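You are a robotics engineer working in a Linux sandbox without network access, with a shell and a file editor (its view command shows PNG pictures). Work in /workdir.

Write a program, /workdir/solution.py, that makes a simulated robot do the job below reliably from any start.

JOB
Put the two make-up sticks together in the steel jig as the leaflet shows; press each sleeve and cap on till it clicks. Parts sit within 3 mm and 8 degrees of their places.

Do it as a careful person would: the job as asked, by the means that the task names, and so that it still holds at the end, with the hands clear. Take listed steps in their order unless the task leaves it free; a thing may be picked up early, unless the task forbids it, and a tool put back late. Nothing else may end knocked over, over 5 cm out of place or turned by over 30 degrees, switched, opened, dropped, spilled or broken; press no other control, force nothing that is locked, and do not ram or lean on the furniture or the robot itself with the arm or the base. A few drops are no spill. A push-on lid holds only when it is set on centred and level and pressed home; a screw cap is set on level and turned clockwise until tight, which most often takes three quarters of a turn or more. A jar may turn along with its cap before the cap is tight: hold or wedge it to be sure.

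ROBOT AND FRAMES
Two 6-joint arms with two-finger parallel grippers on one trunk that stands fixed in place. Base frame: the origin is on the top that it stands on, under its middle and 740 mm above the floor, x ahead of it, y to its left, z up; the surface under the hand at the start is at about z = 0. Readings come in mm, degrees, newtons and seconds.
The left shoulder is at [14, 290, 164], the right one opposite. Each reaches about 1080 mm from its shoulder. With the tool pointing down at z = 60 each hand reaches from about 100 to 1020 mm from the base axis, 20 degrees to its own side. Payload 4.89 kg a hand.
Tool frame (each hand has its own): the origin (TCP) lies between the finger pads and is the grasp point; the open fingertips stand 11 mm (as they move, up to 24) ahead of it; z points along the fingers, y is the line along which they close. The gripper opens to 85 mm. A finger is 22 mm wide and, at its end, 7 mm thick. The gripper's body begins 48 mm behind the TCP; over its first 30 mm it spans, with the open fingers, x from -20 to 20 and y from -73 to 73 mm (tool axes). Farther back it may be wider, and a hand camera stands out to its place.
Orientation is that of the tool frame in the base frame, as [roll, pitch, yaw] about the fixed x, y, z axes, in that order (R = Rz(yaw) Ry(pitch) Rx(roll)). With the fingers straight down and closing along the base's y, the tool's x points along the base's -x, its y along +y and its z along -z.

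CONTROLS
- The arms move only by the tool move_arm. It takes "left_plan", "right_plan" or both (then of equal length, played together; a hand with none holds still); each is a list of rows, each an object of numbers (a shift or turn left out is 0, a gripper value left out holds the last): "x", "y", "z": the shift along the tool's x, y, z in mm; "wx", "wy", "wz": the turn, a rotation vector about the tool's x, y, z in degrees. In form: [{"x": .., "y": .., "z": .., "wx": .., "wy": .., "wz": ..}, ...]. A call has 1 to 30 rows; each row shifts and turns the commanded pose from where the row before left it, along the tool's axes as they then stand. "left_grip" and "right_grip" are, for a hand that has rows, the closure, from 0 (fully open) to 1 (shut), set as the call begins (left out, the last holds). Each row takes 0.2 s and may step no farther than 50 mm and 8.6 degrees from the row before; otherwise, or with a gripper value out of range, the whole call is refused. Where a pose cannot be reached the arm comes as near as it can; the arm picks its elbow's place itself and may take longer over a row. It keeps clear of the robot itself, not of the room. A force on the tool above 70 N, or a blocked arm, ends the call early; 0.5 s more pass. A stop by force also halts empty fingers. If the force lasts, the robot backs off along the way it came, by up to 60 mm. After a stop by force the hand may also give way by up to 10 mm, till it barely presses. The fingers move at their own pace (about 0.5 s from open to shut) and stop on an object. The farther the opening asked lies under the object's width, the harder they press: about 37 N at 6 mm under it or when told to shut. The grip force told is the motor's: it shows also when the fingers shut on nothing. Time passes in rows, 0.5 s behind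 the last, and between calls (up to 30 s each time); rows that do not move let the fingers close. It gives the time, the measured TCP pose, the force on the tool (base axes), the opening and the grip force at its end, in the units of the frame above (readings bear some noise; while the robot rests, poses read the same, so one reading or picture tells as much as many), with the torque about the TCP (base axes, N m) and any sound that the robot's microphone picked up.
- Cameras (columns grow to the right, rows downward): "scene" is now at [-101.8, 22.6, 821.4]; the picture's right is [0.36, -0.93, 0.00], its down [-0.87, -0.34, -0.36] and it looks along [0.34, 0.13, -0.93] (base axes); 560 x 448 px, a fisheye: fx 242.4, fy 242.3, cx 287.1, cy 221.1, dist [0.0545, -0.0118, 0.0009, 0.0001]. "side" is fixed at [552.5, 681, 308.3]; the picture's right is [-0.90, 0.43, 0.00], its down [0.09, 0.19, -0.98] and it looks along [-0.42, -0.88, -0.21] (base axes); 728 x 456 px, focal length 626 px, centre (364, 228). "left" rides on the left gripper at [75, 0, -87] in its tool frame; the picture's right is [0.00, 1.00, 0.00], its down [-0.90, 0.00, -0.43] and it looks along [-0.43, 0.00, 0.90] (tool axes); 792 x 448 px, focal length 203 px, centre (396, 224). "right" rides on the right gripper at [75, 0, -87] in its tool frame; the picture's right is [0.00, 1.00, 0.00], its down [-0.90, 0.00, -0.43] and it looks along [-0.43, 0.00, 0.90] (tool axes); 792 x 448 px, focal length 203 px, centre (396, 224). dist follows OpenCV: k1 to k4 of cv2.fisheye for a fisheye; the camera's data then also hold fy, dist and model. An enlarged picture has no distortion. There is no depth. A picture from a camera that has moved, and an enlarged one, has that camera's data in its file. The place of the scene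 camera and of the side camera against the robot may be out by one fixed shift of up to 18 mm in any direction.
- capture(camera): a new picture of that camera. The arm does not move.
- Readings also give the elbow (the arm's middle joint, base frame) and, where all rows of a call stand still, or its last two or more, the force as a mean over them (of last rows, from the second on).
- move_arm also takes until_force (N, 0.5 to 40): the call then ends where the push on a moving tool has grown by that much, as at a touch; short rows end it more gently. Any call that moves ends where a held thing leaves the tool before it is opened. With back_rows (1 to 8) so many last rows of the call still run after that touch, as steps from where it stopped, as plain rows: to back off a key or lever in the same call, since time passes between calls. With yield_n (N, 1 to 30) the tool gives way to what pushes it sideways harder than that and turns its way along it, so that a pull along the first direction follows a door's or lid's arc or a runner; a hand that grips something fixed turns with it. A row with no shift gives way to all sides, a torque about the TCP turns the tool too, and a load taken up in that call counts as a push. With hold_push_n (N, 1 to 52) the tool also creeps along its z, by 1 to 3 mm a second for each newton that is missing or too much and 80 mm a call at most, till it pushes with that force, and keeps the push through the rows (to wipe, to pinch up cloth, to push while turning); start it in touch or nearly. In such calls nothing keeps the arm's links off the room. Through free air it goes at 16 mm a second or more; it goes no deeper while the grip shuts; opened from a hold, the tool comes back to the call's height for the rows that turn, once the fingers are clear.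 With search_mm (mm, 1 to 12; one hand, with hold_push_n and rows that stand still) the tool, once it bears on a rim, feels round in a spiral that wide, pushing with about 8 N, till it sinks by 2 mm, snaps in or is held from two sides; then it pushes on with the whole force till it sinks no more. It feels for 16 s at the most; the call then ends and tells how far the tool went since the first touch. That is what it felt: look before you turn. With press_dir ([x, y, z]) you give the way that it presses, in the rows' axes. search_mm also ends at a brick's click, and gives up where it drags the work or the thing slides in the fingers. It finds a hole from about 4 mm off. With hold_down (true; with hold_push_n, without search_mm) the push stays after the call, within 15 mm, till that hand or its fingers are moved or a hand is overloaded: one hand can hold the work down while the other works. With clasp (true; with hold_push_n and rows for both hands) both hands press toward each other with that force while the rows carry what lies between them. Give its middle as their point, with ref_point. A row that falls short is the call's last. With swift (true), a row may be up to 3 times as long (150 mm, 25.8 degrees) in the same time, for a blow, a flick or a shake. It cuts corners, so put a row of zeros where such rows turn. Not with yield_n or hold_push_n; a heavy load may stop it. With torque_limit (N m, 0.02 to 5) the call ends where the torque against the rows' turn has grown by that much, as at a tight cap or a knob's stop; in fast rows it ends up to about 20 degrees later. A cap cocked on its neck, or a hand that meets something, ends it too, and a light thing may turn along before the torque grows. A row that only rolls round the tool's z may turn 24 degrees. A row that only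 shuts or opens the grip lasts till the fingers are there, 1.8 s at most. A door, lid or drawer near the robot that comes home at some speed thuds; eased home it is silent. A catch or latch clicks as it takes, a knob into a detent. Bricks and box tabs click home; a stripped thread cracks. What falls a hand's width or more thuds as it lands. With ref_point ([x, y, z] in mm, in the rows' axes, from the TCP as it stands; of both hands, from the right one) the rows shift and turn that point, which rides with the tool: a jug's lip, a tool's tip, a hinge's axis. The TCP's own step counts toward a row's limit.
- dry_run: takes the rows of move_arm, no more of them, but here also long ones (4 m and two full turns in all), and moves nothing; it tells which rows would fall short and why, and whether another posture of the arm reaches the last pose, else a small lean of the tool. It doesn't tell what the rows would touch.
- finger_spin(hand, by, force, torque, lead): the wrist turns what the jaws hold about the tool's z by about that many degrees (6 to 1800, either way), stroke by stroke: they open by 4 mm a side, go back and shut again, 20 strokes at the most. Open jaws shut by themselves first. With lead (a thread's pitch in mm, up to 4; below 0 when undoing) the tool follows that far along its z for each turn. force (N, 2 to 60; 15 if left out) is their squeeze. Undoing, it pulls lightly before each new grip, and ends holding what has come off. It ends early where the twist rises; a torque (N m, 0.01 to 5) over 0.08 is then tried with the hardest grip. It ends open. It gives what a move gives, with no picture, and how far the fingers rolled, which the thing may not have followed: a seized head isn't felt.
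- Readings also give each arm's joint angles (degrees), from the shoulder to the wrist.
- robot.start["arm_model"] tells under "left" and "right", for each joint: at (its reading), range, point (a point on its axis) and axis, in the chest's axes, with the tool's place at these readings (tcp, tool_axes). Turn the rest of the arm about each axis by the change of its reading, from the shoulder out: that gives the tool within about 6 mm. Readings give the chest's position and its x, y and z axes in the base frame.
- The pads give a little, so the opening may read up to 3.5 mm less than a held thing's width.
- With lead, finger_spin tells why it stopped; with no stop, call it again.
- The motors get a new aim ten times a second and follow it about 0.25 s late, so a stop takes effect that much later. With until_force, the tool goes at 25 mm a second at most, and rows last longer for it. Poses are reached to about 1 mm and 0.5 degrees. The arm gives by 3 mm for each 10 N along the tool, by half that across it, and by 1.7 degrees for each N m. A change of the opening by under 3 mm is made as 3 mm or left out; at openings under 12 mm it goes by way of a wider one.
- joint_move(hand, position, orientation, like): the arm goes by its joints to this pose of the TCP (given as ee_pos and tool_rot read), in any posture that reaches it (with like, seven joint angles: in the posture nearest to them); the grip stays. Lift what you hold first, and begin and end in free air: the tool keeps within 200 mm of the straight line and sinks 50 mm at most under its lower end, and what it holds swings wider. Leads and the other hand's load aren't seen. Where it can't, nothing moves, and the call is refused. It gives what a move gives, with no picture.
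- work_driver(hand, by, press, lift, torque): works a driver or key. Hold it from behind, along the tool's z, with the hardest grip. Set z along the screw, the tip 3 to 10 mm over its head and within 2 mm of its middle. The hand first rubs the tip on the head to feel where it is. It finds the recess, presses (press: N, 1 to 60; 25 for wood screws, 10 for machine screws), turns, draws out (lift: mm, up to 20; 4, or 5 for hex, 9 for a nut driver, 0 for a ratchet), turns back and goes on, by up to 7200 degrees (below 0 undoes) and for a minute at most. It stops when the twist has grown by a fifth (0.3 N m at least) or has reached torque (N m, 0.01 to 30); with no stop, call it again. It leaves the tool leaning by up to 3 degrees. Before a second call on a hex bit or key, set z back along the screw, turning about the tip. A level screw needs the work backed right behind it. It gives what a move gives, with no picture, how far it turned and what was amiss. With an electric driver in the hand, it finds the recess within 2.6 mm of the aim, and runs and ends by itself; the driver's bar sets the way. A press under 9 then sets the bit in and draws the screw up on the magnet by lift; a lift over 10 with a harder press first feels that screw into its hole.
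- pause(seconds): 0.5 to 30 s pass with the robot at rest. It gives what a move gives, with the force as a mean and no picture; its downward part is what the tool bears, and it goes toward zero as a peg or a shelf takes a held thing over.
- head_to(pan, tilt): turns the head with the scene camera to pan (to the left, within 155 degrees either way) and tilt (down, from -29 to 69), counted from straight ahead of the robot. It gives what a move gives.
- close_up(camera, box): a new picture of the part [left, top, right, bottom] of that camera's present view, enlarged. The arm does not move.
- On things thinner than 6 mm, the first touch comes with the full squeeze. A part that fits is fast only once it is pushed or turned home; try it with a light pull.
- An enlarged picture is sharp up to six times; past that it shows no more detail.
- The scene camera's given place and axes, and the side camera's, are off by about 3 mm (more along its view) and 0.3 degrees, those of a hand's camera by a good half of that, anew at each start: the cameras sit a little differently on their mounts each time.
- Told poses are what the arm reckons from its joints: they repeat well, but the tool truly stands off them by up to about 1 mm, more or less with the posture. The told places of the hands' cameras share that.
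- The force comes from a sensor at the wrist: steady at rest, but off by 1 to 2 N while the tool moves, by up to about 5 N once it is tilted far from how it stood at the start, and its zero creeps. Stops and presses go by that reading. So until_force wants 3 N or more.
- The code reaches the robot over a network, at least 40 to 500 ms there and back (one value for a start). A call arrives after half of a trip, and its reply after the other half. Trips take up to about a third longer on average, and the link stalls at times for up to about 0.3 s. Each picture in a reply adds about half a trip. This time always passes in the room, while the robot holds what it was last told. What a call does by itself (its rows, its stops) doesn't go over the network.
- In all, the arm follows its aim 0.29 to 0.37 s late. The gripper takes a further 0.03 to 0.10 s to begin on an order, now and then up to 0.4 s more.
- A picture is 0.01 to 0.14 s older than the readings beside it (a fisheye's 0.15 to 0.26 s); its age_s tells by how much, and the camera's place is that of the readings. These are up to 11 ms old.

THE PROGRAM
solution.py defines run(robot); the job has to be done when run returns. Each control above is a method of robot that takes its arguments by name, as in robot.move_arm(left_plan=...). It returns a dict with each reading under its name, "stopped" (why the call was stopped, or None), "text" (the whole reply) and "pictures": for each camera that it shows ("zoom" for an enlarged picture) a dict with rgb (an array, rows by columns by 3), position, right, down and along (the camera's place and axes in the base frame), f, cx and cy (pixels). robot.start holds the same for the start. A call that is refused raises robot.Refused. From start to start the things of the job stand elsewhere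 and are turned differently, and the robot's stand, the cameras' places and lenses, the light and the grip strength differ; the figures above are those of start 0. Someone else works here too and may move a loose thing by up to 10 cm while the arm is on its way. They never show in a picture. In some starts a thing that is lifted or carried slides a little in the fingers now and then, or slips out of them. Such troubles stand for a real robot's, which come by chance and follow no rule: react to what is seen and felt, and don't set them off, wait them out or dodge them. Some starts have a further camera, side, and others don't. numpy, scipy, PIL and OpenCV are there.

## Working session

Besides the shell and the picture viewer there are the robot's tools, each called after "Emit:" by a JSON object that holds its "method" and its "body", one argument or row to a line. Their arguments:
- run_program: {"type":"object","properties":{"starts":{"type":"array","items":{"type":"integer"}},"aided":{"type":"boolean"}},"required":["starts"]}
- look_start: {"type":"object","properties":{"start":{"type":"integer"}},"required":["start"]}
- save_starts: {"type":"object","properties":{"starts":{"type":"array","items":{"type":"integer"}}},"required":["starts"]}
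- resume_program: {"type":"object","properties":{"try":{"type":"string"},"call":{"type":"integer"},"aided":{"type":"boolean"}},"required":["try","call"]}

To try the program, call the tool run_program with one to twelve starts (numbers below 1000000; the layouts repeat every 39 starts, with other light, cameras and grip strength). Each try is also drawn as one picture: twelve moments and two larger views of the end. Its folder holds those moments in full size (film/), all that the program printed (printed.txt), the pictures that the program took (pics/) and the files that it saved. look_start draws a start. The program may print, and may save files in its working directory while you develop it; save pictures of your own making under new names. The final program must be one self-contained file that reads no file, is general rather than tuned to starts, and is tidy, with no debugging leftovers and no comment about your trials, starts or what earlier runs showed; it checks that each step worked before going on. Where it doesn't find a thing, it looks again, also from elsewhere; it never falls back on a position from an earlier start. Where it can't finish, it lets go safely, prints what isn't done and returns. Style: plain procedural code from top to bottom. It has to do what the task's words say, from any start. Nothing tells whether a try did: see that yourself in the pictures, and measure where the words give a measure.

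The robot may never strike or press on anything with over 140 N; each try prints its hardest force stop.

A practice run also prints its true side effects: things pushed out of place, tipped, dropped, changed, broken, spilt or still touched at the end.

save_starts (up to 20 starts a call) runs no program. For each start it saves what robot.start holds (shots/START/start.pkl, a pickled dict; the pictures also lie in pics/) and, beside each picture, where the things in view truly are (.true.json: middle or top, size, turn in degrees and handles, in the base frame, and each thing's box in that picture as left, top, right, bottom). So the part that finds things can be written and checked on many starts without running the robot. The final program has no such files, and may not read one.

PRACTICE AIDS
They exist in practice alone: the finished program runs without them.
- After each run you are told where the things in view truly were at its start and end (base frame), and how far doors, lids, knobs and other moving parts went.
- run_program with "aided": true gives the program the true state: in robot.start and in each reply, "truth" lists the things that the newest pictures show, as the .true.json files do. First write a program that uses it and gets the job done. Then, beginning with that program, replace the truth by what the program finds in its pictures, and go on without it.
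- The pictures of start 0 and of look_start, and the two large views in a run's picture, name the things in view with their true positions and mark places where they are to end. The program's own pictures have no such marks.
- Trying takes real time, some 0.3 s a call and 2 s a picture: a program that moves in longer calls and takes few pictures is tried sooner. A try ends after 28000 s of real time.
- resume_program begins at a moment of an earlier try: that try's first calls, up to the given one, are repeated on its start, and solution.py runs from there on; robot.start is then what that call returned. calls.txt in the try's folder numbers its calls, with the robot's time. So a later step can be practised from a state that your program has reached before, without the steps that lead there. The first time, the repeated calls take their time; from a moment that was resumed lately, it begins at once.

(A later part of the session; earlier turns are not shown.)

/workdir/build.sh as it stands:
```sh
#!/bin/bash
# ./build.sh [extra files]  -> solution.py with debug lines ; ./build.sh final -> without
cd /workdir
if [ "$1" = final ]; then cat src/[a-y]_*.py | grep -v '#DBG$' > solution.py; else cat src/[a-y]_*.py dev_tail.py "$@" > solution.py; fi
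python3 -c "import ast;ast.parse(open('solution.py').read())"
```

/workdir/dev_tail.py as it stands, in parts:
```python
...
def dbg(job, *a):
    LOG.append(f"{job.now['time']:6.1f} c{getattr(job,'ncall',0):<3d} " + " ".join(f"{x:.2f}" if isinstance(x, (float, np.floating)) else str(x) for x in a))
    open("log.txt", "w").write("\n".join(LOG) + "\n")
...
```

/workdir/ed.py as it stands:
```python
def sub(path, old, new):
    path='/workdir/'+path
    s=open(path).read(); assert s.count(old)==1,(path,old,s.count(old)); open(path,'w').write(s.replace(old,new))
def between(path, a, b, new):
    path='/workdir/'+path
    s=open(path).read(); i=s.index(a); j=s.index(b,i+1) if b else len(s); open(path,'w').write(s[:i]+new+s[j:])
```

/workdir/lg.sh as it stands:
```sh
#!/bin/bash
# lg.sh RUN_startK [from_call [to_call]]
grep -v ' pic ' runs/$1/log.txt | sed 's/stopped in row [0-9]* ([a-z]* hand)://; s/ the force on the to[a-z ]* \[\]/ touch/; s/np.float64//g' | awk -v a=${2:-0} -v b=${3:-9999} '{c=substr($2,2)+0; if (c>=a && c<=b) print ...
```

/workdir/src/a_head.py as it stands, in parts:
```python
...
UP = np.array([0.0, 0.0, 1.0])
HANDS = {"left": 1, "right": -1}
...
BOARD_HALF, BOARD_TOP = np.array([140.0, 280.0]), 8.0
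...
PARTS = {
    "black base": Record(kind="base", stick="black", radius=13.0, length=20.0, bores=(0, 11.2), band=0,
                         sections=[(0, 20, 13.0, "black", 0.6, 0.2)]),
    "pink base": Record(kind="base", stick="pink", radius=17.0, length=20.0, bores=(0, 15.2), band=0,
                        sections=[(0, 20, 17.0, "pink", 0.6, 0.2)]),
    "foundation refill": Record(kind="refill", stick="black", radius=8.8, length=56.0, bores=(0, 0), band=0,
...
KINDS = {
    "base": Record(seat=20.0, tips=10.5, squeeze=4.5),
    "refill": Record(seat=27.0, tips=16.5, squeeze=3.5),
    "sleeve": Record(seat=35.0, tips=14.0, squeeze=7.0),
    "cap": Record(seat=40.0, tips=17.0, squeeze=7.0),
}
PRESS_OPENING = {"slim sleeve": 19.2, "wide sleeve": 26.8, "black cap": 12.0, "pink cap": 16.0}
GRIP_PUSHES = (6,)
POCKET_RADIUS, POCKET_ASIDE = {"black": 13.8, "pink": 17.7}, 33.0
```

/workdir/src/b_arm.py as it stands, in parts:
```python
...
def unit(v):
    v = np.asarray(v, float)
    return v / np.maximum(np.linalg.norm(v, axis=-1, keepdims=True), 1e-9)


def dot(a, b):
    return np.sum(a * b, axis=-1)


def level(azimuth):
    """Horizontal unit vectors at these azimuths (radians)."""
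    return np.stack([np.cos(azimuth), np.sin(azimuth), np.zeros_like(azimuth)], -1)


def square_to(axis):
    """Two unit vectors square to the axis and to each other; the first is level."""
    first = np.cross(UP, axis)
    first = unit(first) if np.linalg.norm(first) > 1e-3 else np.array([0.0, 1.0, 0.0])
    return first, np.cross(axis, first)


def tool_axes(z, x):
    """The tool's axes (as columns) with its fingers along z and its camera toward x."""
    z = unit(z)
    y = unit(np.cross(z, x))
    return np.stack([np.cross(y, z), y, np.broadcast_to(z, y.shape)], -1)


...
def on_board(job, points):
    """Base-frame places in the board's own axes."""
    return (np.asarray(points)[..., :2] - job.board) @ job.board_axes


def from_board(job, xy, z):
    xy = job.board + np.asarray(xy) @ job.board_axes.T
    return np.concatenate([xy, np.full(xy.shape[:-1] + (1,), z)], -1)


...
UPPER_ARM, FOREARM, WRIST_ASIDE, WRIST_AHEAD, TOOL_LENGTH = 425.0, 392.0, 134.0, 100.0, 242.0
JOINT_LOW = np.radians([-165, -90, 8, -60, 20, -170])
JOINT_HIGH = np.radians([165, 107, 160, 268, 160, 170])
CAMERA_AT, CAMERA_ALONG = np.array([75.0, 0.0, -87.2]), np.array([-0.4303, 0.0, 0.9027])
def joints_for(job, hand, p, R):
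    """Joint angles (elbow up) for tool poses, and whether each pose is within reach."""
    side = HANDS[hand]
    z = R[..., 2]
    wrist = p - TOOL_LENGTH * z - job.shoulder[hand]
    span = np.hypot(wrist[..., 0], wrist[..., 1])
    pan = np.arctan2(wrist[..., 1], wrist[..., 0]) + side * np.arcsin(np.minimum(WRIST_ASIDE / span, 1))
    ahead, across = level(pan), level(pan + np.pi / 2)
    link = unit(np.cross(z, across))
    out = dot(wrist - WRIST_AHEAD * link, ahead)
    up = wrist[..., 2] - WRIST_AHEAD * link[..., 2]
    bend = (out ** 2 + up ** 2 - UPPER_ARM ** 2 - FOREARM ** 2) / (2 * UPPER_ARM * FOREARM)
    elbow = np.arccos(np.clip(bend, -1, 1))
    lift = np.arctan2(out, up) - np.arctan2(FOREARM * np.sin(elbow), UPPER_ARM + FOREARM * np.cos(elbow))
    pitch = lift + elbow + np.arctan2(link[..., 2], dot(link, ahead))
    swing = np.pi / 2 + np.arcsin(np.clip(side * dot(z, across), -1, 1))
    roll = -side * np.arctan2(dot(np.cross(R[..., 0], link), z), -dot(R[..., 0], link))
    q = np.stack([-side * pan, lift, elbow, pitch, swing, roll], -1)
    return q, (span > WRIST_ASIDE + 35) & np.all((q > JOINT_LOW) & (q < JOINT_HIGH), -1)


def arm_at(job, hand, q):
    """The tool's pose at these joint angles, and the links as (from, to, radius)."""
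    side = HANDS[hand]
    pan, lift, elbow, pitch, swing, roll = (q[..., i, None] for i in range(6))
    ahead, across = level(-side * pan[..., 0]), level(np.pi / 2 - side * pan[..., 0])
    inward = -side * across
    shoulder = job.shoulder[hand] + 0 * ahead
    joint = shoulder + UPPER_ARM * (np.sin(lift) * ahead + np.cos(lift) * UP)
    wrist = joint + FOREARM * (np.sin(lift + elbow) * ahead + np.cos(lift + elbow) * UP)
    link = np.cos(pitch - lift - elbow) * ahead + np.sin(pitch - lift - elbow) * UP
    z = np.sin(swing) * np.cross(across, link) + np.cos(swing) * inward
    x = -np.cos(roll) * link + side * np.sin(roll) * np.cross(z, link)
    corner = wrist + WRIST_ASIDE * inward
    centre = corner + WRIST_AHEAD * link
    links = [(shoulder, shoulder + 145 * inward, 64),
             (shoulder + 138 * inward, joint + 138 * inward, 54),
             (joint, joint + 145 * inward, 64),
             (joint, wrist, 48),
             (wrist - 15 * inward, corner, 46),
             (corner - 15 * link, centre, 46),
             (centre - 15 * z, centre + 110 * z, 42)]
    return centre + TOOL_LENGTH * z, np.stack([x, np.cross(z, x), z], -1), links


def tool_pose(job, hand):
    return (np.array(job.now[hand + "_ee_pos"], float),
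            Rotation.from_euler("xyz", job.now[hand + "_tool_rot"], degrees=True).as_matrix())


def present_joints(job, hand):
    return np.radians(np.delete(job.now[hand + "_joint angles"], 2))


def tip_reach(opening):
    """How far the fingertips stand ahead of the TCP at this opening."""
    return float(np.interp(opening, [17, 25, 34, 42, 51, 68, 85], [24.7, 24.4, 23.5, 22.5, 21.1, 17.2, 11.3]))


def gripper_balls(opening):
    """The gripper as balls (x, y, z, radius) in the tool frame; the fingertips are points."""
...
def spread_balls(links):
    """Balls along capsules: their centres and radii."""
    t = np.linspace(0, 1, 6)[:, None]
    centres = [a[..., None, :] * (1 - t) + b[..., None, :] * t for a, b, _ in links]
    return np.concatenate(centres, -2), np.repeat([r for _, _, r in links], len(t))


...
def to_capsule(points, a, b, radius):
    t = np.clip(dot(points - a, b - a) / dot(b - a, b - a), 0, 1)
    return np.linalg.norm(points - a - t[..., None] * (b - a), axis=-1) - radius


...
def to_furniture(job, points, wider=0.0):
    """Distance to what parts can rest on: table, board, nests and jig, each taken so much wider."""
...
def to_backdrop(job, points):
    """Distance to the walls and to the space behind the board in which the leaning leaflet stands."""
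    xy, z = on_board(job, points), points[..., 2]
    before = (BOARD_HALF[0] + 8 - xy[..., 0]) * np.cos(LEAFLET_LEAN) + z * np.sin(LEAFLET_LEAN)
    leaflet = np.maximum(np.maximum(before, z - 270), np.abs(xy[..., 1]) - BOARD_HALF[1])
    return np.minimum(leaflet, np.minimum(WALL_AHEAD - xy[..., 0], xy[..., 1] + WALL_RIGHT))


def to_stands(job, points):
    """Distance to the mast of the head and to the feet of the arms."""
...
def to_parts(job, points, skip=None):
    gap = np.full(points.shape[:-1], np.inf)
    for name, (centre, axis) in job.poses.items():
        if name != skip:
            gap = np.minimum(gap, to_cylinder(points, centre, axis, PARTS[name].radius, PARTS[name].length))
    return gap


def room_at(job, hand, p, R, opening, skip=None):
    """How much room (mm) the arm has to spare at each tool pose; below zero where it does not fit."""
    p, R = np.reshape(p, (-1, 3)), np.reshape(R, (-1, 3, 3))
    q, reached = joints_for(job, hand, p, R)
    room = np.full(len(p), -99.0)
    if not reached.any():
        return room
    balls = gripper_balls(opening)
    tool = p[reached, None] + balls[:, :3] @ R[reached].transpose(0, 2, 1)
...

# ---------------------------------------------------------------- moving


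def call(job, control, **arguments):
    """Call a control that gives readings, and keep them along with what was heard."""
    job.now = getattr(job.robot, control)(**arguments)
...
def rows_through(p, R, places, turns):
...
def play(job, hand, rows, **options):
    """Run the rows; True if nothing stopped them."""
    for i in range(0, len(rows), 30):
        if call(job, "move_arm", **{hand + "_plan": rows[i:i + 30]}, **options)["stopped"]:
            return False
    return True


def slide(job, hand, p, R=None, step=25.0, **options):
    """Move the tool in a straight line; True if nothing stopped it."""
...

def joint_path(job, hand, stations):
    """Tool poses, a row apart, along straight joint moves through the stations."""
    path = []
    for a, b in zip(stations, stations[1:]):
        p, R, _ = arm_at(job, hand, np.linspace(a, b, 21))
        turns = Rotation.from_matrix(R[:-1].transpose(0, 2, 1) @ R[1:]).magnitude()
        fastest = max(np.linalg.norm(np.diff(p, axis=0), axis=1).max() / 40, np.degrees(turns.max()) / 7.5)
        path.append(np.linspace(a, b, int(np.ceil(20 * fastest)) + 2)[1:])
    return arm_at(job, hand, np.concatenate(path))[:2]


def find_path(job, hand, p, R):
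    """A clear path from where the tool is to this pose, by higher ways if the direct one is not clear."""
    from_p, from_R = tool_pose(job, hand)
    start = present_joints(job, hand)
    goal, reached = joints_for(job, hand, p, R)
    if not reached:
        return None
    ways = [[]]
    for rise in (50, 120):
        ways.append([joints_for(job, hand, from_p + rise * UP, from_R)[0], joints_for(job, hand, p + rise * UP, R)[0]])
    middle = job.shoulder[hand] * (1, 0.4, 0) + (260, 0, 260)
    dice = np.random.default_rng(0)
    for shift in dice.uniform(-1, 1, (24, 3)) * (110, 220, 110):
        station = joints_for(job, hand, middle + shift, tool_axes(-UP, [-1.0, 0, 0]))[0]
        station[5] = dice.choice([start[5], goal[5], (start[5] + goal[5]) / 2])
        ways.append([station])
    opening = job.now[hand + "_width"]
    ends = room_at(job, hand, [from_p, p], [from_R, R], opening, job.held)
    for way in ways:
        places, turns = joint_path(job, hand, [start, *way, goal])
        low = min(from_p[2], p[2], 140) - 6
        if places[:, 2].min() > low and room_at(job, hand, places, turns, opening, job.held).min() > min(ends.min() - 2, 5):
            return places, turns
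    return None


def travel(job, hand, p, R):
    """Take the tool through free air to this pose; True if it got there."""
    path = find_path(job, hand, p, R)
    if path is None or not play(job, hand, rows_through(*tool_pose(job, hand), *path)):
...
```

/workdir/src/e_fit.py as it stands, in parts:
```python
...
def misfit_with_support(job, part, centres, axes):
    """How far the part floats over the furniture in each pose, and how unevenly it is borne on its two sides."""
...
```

View /tmp/m.png

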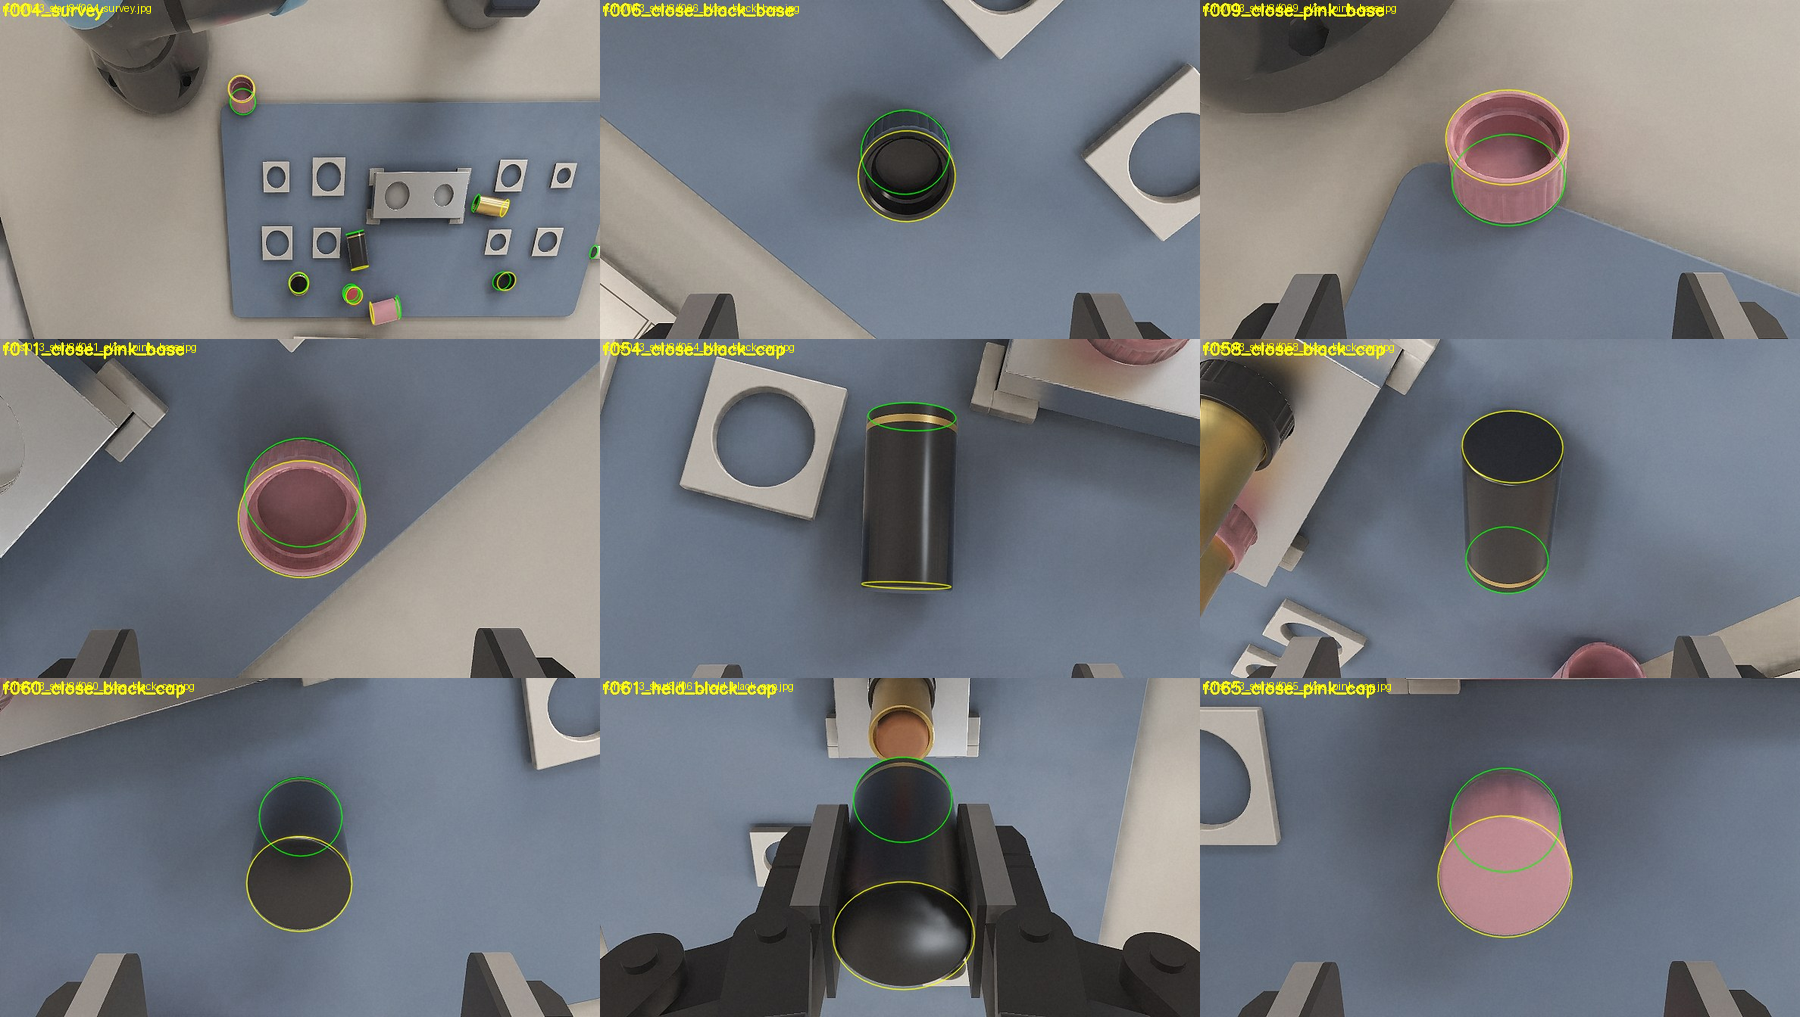

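```bash
cd /workdir && ./build.sh && grep -h " held " runs/013_*/log.txt | grep -v pic | grep -v '!' | awk '{print $4,$5,$6}' | sort | awk '{k=$1" "$2; a[k]=a[k]" "$3} END{for(k in a) print k, a[k]}'; ./lg.sh 013_start12 | tail -22 | head -12; ls runs/013_start12/*.pkl | tail -3; ./lg.sh 013_start16 | tail -24 | head -10
```

```text
wide sleeve  1.52 1.56 1.57 1.60 1.64 1.65 1.66
blush refill  1.64 1.67 1.69 1.71 1.75 1.78
slim sleeve  1.21 1.25 1.33 1.34 1.34 1.34
pink base  1.49 1.52 1.54 1.55 1.55 1.57 1.60
pink cap  1.32 1.39 1.46 1.51 1.52
black cap  1.04 1.12 1.13 1.13 1.19 1.20 1.21
black base  0.97 1.04 1.04 1.05 1.08 1.12 1.13 1.15
foundation refill  0.82 0.95 1.03 1.06 1.08 1.11 1.14
 316.9 c137 take blush refill lay right short 0.74 spare 16 tool z [-0.5  -0.   -0.87] x [-0.87 -0.    0.5 ]
 319.6 c139   width 24.80 grip 16.80 F [-0.3  0.3  0.7]
 332.8 c143   !  the force on the []
 332.8 c143 set down blush refill at [-0.91 -0.43  0.05]
 343.8 c149 close blush refill 1.77 [357.82  42.97  21.05] 90.35 moved [-1.57 -1.71  0.55]
 343.8 c149   settled [358.11  43.48  20.58] [-0.5  -0.87 -0.  ] ([359.0, 44.0, 20.0], 91)
 350.4 c152 take blush refill stand right short 0.62 spare 16 tool z [ 0.25  0.43 -0.87] x [-0.43 -0.75 -0.5 ]
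 353.2 c154   width 24.80 grip 16.60 F [-0.6 -0.2  0.1]
 368.9 c158   !  the force on the []
 368.9 c158 set down blush refill at [-0.68  0.33  0.98]
 390.1 c173 FAIL no seat blush refill
 390.1 c173 RETRY blush refill
runs/013_start12/f021_stack_foundation_refill.pkl
runs/013_start12/f022_close_blush_refill.pkl
runs/013_start12/f023_close_blush_refill.pkl
1003.8 c424   settled [316.28 -71.16  25.02] [ 0.98  0.19 -0.  ] ([315.0, -72.0, 25.0], 90)
1003.8 c424 FAIL grip does not settle pink cap
1003.8 c424 RETRY pink cap
1016.3 c428 survey {'pink cap': ([316.0, -70.0, 25.0], 90)}
1029.4 c431 close pink cap 1.88 [316.04 -71.04  25.72] 91.47 moved [ 0.44 -0.88  0.7 ]
1029.4 c431   settled [317.   -70.84  24.95] [-0.98 -0.19 -0.  ] ([315.0, -72.0, 25.0], 90)
1033.9 c434 close pink cap 1.89 [315.52 -71.16  25.69] 90.97 moved [-1.48 -0.32  0.74]
1033.9 c434   settled [316.28 -71.02  25.05] [-0.98 -0.19 -0.  ] ([315.0, -72.0, 25.0], 90)
1040.9 c437 take pink cap stand right short 0.84 spare 16 tool z [ 0.49  0.1  -0.87] x [-0.85 -0.17 -0.5 ]
1044.3 c439   width 33.50 grip 39.20 F [ 0.4 -0.9  0.1]
```

```bash
cd /workdir && tail -22 runs/013_start12/calls.txt | cut -c1-150 | head -20; sed -n 150,160p runs/013_start12/calls.txt | cut -c1-200; ./lg.sh 013_start16 436 | head -8
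```

```text
152 350.4 s move_arm
153 352.1 s move_arm
154 353.2 s move_arm
155 355.2 s move_arm
156 361.5 s move_arm
157 363.8 s move_arm
158 368.9 s move_arm
159 370.2 s move_arm
160 372.2 s move_arm
161 374.0 s move_arm
162 375.5 s move_arm
163 376.8 s move_arm
164 378.1 s move_arm
165 379.5 s move_arm
166 380.9 s move_arm
167 382.2 s move_arm
168 383.5 s move_arm
169 384.8 s move_arm
170 386.1 s move_arm
171 387.4 s move_arm
150 346.0 s move_arm
151 347.5 s move_arm
152 350.4 s move_arm
153 352.1 s move_arm
154 353.2 s move_arm
155 355.2 s move_arm
156 361.5 s move_arm
157 363.8 s move_arm
158 368.9 s move_arm
159 370.2 s move_arm
160 372.2 s move_arm
1040.9 c437 take pink cap stand right short 0.84 spare 16 tool z [ 0.49  0.1  -0.87] x [-0.85 -0.17 -0.5 ]
1044.3 c439   width 33.50 grip 39.20 F [ 0.4 -0.9  0.1]
1051.5 c441   !  the held thing l ['heard: thud']
1051.5 c441 RETRY pink cap
1061.9 c446 survey {'pink cap': ([222.0, -98.0, 27.0], 97)}
1071.5 c449 close pink cap 1.74 [222.2  -99.71  25.52] 87.60 moved [ 0.41 -1.41 -1.92]
1071.5 c449   settled [223.04 -99.46  25.04] [0.91 0.42 0.  ] ([221.0, -102.0, 25.0], 90)
1079.8 c452 close pink cap 2.69 [222.06 -99.99  25.42] 90.45 moved [-0.98 -0.54  0.38]
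```

```bash
cd /workdir && cp -r src /tmp/src_ctx3 && mkdir -p old && cp -r src old/src_run013 && python3 - <<'E'
from ed import *
A='src/a_head.py'; B='src/b_arm.py'
sub(A,'PRESS_OPENING = {"slim sleeve": 19.2, "wide sleeve": 26.8, "black cap": 12.0, "pink cap": 16.0}\nGRIP_PUSHES = (6,)\n',
      'PRESS_OPENING = {"slim sleeve": 18.2, "wide sleeve": 25.9, "black cap": 13.0, "pink cap": 16.0}\n')
sub(B,'JOINT_HIGH = np.radians([165, 107, 160, 268, 160, 170])','JOINT_HIGH = np.radians([165, 107, 155, 268, 160, 170])')
sub(B,'''    return q, (span > WRIST_ASIDE + 35) & np.all((q > JOINT_LOW) & (q < JOINT_HIGH), -1)
''','''    return q, (span > WRIST_ASIDE) & (leeway(q) > 0)


def leeway(q):
    """How many degrees the joint nearest to its limit has left."""
    return np.degrees(np.minimum(q - JOINT_LOW, JOINT_HIGH - q).min(-1))
''')
sub(B,'''def arm_at(job, hand, q):''','''def arm_at(job, hand, q):''')
between(B,'def room_at(','# ---------------------------------------------------------------- moving','''def room_for(job, hand, q, opening, skip=None):
    """How much room (mm) the arm has to spare at each set of joint angles; below zero where it does not fit."""
    p, R, links = arm_at(job, hand, q)
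    balls = gripper_balls(opening)
    tool = p[:, None] + balls[:, :3] @ R.transpose(0, 2, 1)
    bulk = balls[:, 3] > 0
    arm, radii = spread_balls(links[2:])
    points = np.concatenate([tool[:, bulk], arm], 1)
    radii = np.concatenate([balls[bulk, 3], radii + 8])
    gap = np.minimum(to_backdrop(job, points), to_stands(job, points) - 10)
    gap = np.minimum(gap, np.minimum(to_parts(job, points, skip), to_furniture(job, points)) - 5)
    other = other_hand(hand)
    other_p, other_R, other_links = arm_at(job, other, present_joints(job, other))
    for a, b, radius in other_links + [(other_p - 90 * other_R[:, 2], other_p - 50 * other_R[:, 2], 100)]:
        gap = np.minimum(gap, to_capsule(points, a, b, radius + 15))
    outer = np.r_[0:bulk.sum(), len(radii) - 12:len(radii)]
    for a, b, radius in links[:2]:
        gap[:, outer] = np.minimum(gap[:, outer], to_capsule(points[:, outer], a[:, None], b[:, None], radius + 10))
    tips = tool[:, ~bulk]
    tip_gap = np.minimum(to_parts(job, tips, skip) - 2, np.minimum(to_backdrop(job, tips), to_stands(job, tips) - 8))
    wrist_out = dot(p - TOOL_LENGTH * R[..., 2] - job.shoulder[hand], level(-HANDS[hand] * q[:, 0])) - 100
    spare = np.minimum(np.minimum((gap - radii).min(1), tip_gap.min(1)), wrist_out)
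    above = to_furniture(job, tips, 1.5).min(1) - 1.5
    return np.where(above < 0, np.minimum(above, spare), spare)


def room_at(job, hand, p, R, opening, skip=None):
    """The same for tool poses; far below zero for those that are out of reach."""
    q, reached = joints_for(job, hand, np.reshape(p, (-1, 3)), np.reshape(R, (-1, 3, 3)))
    room = np.full(len(q), -99.0)
    if reached.any():
        room[reached] = room_for(job, hand, q[reached], opening, skip)
    return room


def room_for_load(job, p, R):
    """How much room the held part has to spare at each tool pose, with some allowed for a slide in the fingers."""
    grip, part = job.held, PARTS[job.held.name]
    core = grip.centre + np.linspace(-0.5, 0.5, 5)[:, None] * part.length * grip.axis
    points = p[:, None] + core @ np.swapaxes(R, -1, -2)
    gaps = [to_furniture(job, points), to_parts(job, points), to_stands(job, points), to_backdrop(job, points)]
    return np.min(gaps, (0, 2)) - part.radius - 9


''')
sub(B,'''def tool_pose(job, hand):''','''def other_hand(hand):
    return "left" if hand == "right" else "right"


def tool_pose(job, hand):''')
between(B,'def joint_path(',None,'''def joint_path(job, hand, stations):
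    """Joint angles, a row apart, along straight joint moves through the stations."""
    path = [stations[:1]]
    for a, b in zip(stations, stations[1:]):
        p, R, _ = arm_at(job, hand, np.linspace(a, b, 21))
        turns = Rotation.from_matrix(R[:-1].transpose(0, 2, 1) @ R[1:]).magnitude()
        step = 25 if job.held else 40
        fastest = max(np.linalg.norm(np.diff(p, axis=0), axis=1).max() / step, np.degrees(turns.max()) / 7.5)
        path.append(np.linspace(a, b, int(np.ceil(20 * fastest)) + 2)[1:])
    return np.concatenate(path)


def detours(job, hand, p, R):
    """Stations (joint angles) by way of which the tool might get to this pose, the plainest first."""
    from_p, from_R = tool_pose(job, hand)
    start, goal = present_joints(job, hand), joints_for(job, hand, p, R)[0]
    yield []
    for height in min(from_p[2], p[2]) + np.array([15, 30, 45, 60, 80, 110, 150, 200]):
        yield [joints_for(job, hand, np.r_[a[:2], height], turn)[0] for a, turn in ((from_p, from_R), (p, R))
               if height > a[2]]
    dice = np.random.default_rng(0)
    for count in range(150):
        place = job.shoulder[hand] * (1, 0.4, 0) + (260, 0, 260) + dice.uniform(-1, 1, 3) * (110, 220, 110)
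        station = joints_for(job, hand, place, tool_axes(-UP, [-1.0, 0, 0]))[0]
        station[5] = dice.choice([start[5], goal[5], (start[5] + goal[5]) / 2])
        away, back = dice.normal(0, 0.3, (2, 6))
        yield [station] if count < 24 else [[start + away, station], [station, goal + back]][count % 2]


def find_path(job, hand, p, R):
    """Tool poses along a clear path to this pose, or None. An empty hand keeps well above the table."""
    goal, reached = joints_for(job, hand, p, R)
    for way in detours(job, hand, p, R) if reached else []:
        if all(leeway(station) > 0 for station in way):
            q = joint_path(job, hand, np.array([present_joints(job, hand), *way, goal]))
            places, turns, _ = arm_at(job, hand, q)
            rooms = (room_for(job, hand, q, job.now[hand + "_width"]),
                     room_for_load(job, places, turns) if job.held else places[:, 2] - 125)
            if all(room.min() > min(room[0] - 2, room[-1] - 2, 4) for room in rooms):
                return places[1:], turns[1:]
    return None


def travel(job, hand, p, R):
    """Take the tool through free air to this pose; True if it got there."""
    path = find_path(job, hand, p, R)
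    if path is None: dbg(job, "FAIL no path", hand, p, R[:, 2], np.degrees(present_joints(job, hand)))  #DBG
    if path is None or not play(job, hand, rows_through(*tool_pose(job, hand), *path)):
        return False
    now_p, now_R = tool_pose(job, hand)
    if np.linalg.norm(now_p - p) >= 5: dbg(job, "FAIL fell short", hand, now_p - p, np.degrees(present_joints(job, hand)))  #DBG
    return np.linalg.norm(now_p - p) < 5 and Rotation.from_matrix(now_R.T @ R).magnitude() < 0.04


def rise(job, hand):
    """Lift the tool straight up till it is clear of all that may be on the table."""
    p, _ = tool_pose(job, hand)
    return p[2] > CLEAR_HEIGHT - 5 or slide(job, hand, np.r_[p[:2], CLEAR_HEIGHT])


def park(job, hand):
    """Raise the hand to where it is out of the other's way and overlooks the table."""
    p, R = np.array([380.0, 236.0 * HANDS[hand], 600.0]), tool_axes(-UP, [-1.0, 0.0, 0.0])
    return np.linalg.norm(tool_pose(job, hand)[0] - p) < 5 or (rise(job, hand) and travel(job, hand, p, R))


def work_with(job, hand):
    """Make room for this hand by parking the other."""
    job.hand = hand
    return park(job, other_hand(hand))
''')
sub(B,'''# ---------------------------------------------------------------- moving

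''','''# ---------------------------------------------------------------- moving

CLEAR_HEIGHT = 135.0

''')
E
cat > src/h_plan.py <<'E'


# ---------------------------------------------------------------- choosing a grip

STAND_OFF = 75.0
ROUND_THE_CLOCK = np.radians(np.arange(0, 360, 15))


def fitting(job, grip, p, R):
    """The room for tool poses at which the fingers are to be both shut on the part and open around it."""
    room = room_at(job, grip.hand, p, R, grip.width + grip.spare, grip.name)
    fits = room > 0
    if fits.any():
        room[fits] = np.minimum(room[fits], room_at(job, grip.hand, p[fits], R[fits], grip.width, grip.name))
    return room


def clear_way(job, grip, p, R):
    """Whether the tool can come to this pose along its fingers, and rise both from there and from the stand-off."""
    back = p - np.array([10, 22, 40, STAND_OFF])[:, None] * R[:, 2]
    up = [np.linspace(start, np.r_[start[:2], max(start[2], CLEAR_HEIGHT)], 6)[1:] for start in (p, back[-1])]
    return room_at(job, grip.hand, np.vstack([back, *up]), [R] * 14, grip.width + grip.spare, grip.name).min() > 0


def grips_along(name, centre, axis, leans):
    """Tool poses whose pads lie along the part, leaning by these angles from its axis, and how well each holds."""
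    part = PARTS[name]
    tip = tip_reach(2 * part.radius)
    firm = part.sections[0][1]
    if leans == [0]:
        places = [(KINDS[part.kind].tips, 0)]
    else:
        places = list(itertools.product(firm * np.array([0.3, 0.45, 0.6, 0.75]), (-1, 1.5, 4, 8)))
        leans = leans + [-lean for lean in leans]
    choices = [(roll, lean, *place) for roll in ROUND_THE_CLOCK for lean in np.radians(leans) for place in places]
    roll, lean, height, depth = np.array(choices).T
    u, v = square_to(axis)
    y = np.cos(roll)[:, None] * u + np.sin(roll)[:, None] * v
    z = np.sin(lean)[:, None] * np.cross(axis, y) - np.cos(lean)[:, None] * axis
    R = np.stack([np.cross(y, z), y, z], -1)
    p = centre + (height - part.length / 2)[:, None] * axis + (depth - tip)[:, None] * z
    heights = np.arange(0.5, firm)
    core = (centre + (heights - part.length / 2)[:, None] * axis - p[:, None]) @ R
    on_pad = (np.abs(core[..., 0]) < 11) & (core[..., 2] < tip) & (core[..., 2] > tip - 37)
    contact = on_pad.sum(1)
    off_middle = np.abs(on_pad @ heights / np.maximum(contact, 1) - 0.55 * part.length)
    merit = 0.4 * np.minimum(contact, 22) - 0.15 * off_middle - 6 * np.abs(y[:, 2]) - 3 * np.abs(np.abs(lean) - np.pi / 4)
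    usable = (contact >= 9) & (z[:, 2] < -0.3)
    return p[usable], R[usable], merit[usable]


def grips_by_the_ends(name, centre, axis):
    """Tool poses that have a pad on each end of a lying part, and how well each holds."""
    part = PARTS[name]
    choices = itertools.product((-1, 1), np.radians(np.arange(-60, 61, 15)), (-3, 1, 5), (-7, 0, 7))
    side, lean, depth, aside = np.array(list(choices)).T[..., None]
    u, v = square_to(axis)
    y, z = side * axis, np.sin(lean) * u - np.cos(lean) * v
    x = np.cross(y, z)
    p = centre + (depth - tip_reach(part.length)) * z + aside * x
    merit = (0.4 * depth - 0.3 * np.abs(aside) - np.abs(lean))[:, 0]
    usable = z[:, 2] < -0.45
    return p[usable], np.stack([x, y, z], -1)[usable], merit[usable]


def rest_for(job, grip):
    """The best tool pose at which a part in this grip is stood or laid on a free spot of the board, or None."""
    part, standing = PARTS[grip.name], grip.purpose != "lay"
    spots = from_board(job, np.array(list(itertools.product(range(-110, 111, 15), range(-255, 256, 15)))), BOARD_TOP)
    reach = part.radius if standing else np.hypot(part.radius, part.length / 2)
    free = (to_furniture(job, spots + 5 * UP, reach + 7) > 4) & (to_parts(job, spots, grip.name) > reach + 30)
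    free &= (spots[:, 0] > 190) & np.all(np.abs(on_board(job, spots)) < BOARD_HALF - reach - 15, 1)
    free &= np.all([np.linalg.norm(spots - pocket, axis=1) > reach + 65 for pocket in job.pockets.values()], 0)
    spots = spots[free] + (part.length / 2 if standing else part.radius) * UP
    detour = np.linalg.norm(spots - grip.p, axis=1) + 0.7 * np.linalg.norm(spots - job.pockets[part.stick], axis=1)
    order = np.argsort(detour)
    order = np.r_[order[:12], order[12::3]]
    y, z = np.eye(3)[1:]
    up = grip.axis if standing else unit(grip.axis[2] * grip.axis - z)
    across = level(ROUND_THE_CLOCK[::2])
    turns = np.stack([across, 0 * across + UP, np.cross(across, UP)], -1) @ np.array([y, up, np.cross(y, up)])
    R, order = np.tile(turns, (len(order), 1, 1)), np.repeat(order, len(turns))
    p = spots[order] - R @ grip.centre
    grip = Record(**dict(vars(grip), spare=16))
    room = fitting(job, grip, p, R)
    q = joints_for(job, grip.hand, p, R)[0]
    swing = np.linalg.norm(q - joints_for(job, grip.hand, grip.p, grip.R)[0], axis=1)
    merit = np.minimum(room, 12) + np.minimum(leeway(q), 25) / 3 - 0.03 * detour[order] - 1.5 * swing
    for i in np.argsort(-merit)[:30]:
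        if room[i] > 2 and clear_way(job, grip, p[i], R[i]):
            return p[i], R[i]
    return None


def stands_free(job, name):
    """Whether the part stands plumb and right way up, away from the jig."""
    centre, axis = job.poses[name]
    floating = misfit_with_support(job, PARTS[name], centre[None], axis[None])[0][0]
    return axis[2] == 1 and abs(floating) < 0.5 and not at_the_jig(job, centre, PARTS[name].radius + 8)


def choose_grip(job, name):
    """The best way to take a loose part: to put it in, else to stand it up, else to lay it down elsewhere."""
    part, (centre, axis) = PARTS[name], job.poses[name]
    axes = [axis, -axis] if part.kind == "sleeve" else [axis]
    ways = [("put in" if stands_free(job, name) else "stand", [0]), ("stand", [30, 45, 60]),
            ("lay", [60, 75, 90, 105, 120, 135, 150]), ("lay", "ends")]
    if job.doubts[name] % 3 == 2:
        ways = ways[:1] + ways[:0:-1]
    for purpose, leans in ways:
        options = []
        for hand, axis in itertools.product(HANDS, axes):
            if leans == "ends":
                width, (p, R, merit) = part.length, grips_by_the_ends(name, centre, axis)
            else:
                width, (p, R, merit) = 2 * part.radius, grips_along(name, centre, axis, leans)
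            q = joints_for(job, hand, p, R)[0]
            merit = merit + HANDS[hand] * centre[1] / 150 + 1.5 * (hand == job.hand) + np.minimum(leeway(q), 25) / 6
            merit += job.dice.normal(0, 0.1 + job.doubts[name], len(p))
            merit -= 1.5 * np.abs(q[:, 5] - present_joints(job, hand)[5]) / np.pi
            for spare in (16, 9):
                grip = Record(name=name, purpose=purpose, hand=hand, width=width, spare=spare)
                room = fitting(job, grip, p, R)
                options += [(merit[i] + min(room[i], 8) + spare / 4,
                             Record(**vars(grip), p=p[i], R=R[i], centre=(centre - p[i]) @ R[i], axis=axis @ R[i]))
                            for i in np.flatnonzero(room > 0)]
        options = (grip for _, grip in sorted(options, key=lambda option: -option[0])[:60]
                   if clear_way(job, grip, grip.p, grip.R))
        for grip in itertools.islice(options, 10):
            if purpose == "put in" or rest_for(job, grip):
                return grip
    return None


def refitted(job, grip):
    """The same grip on the part as it is now seen, if that still fits."""
    centre, axis = job.poses[grip.name]
    before = grip.R @ grip.axis
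    if axis @ before < 0 and (PARTS[grip.name].kind == "sleeve" or abs(grip.axis[1]) > 0.9):
        axis = -axis
    if axis @ before < np.cos(np.radians(15)) or (grip.purpose == "put in") != stands_free(job, grip.name):
        return None
    R = Rotation.from_rotvec(np.cross(before, axis)).as_matrix() @ grip.R
    p = centre - R @ grip.centre
    return Record(**dict(vars(grip), p=p, R=R)) if fitting(job, grip, p[None], R[None])[0] > 0 else None
E
```

```text
(no output)
```

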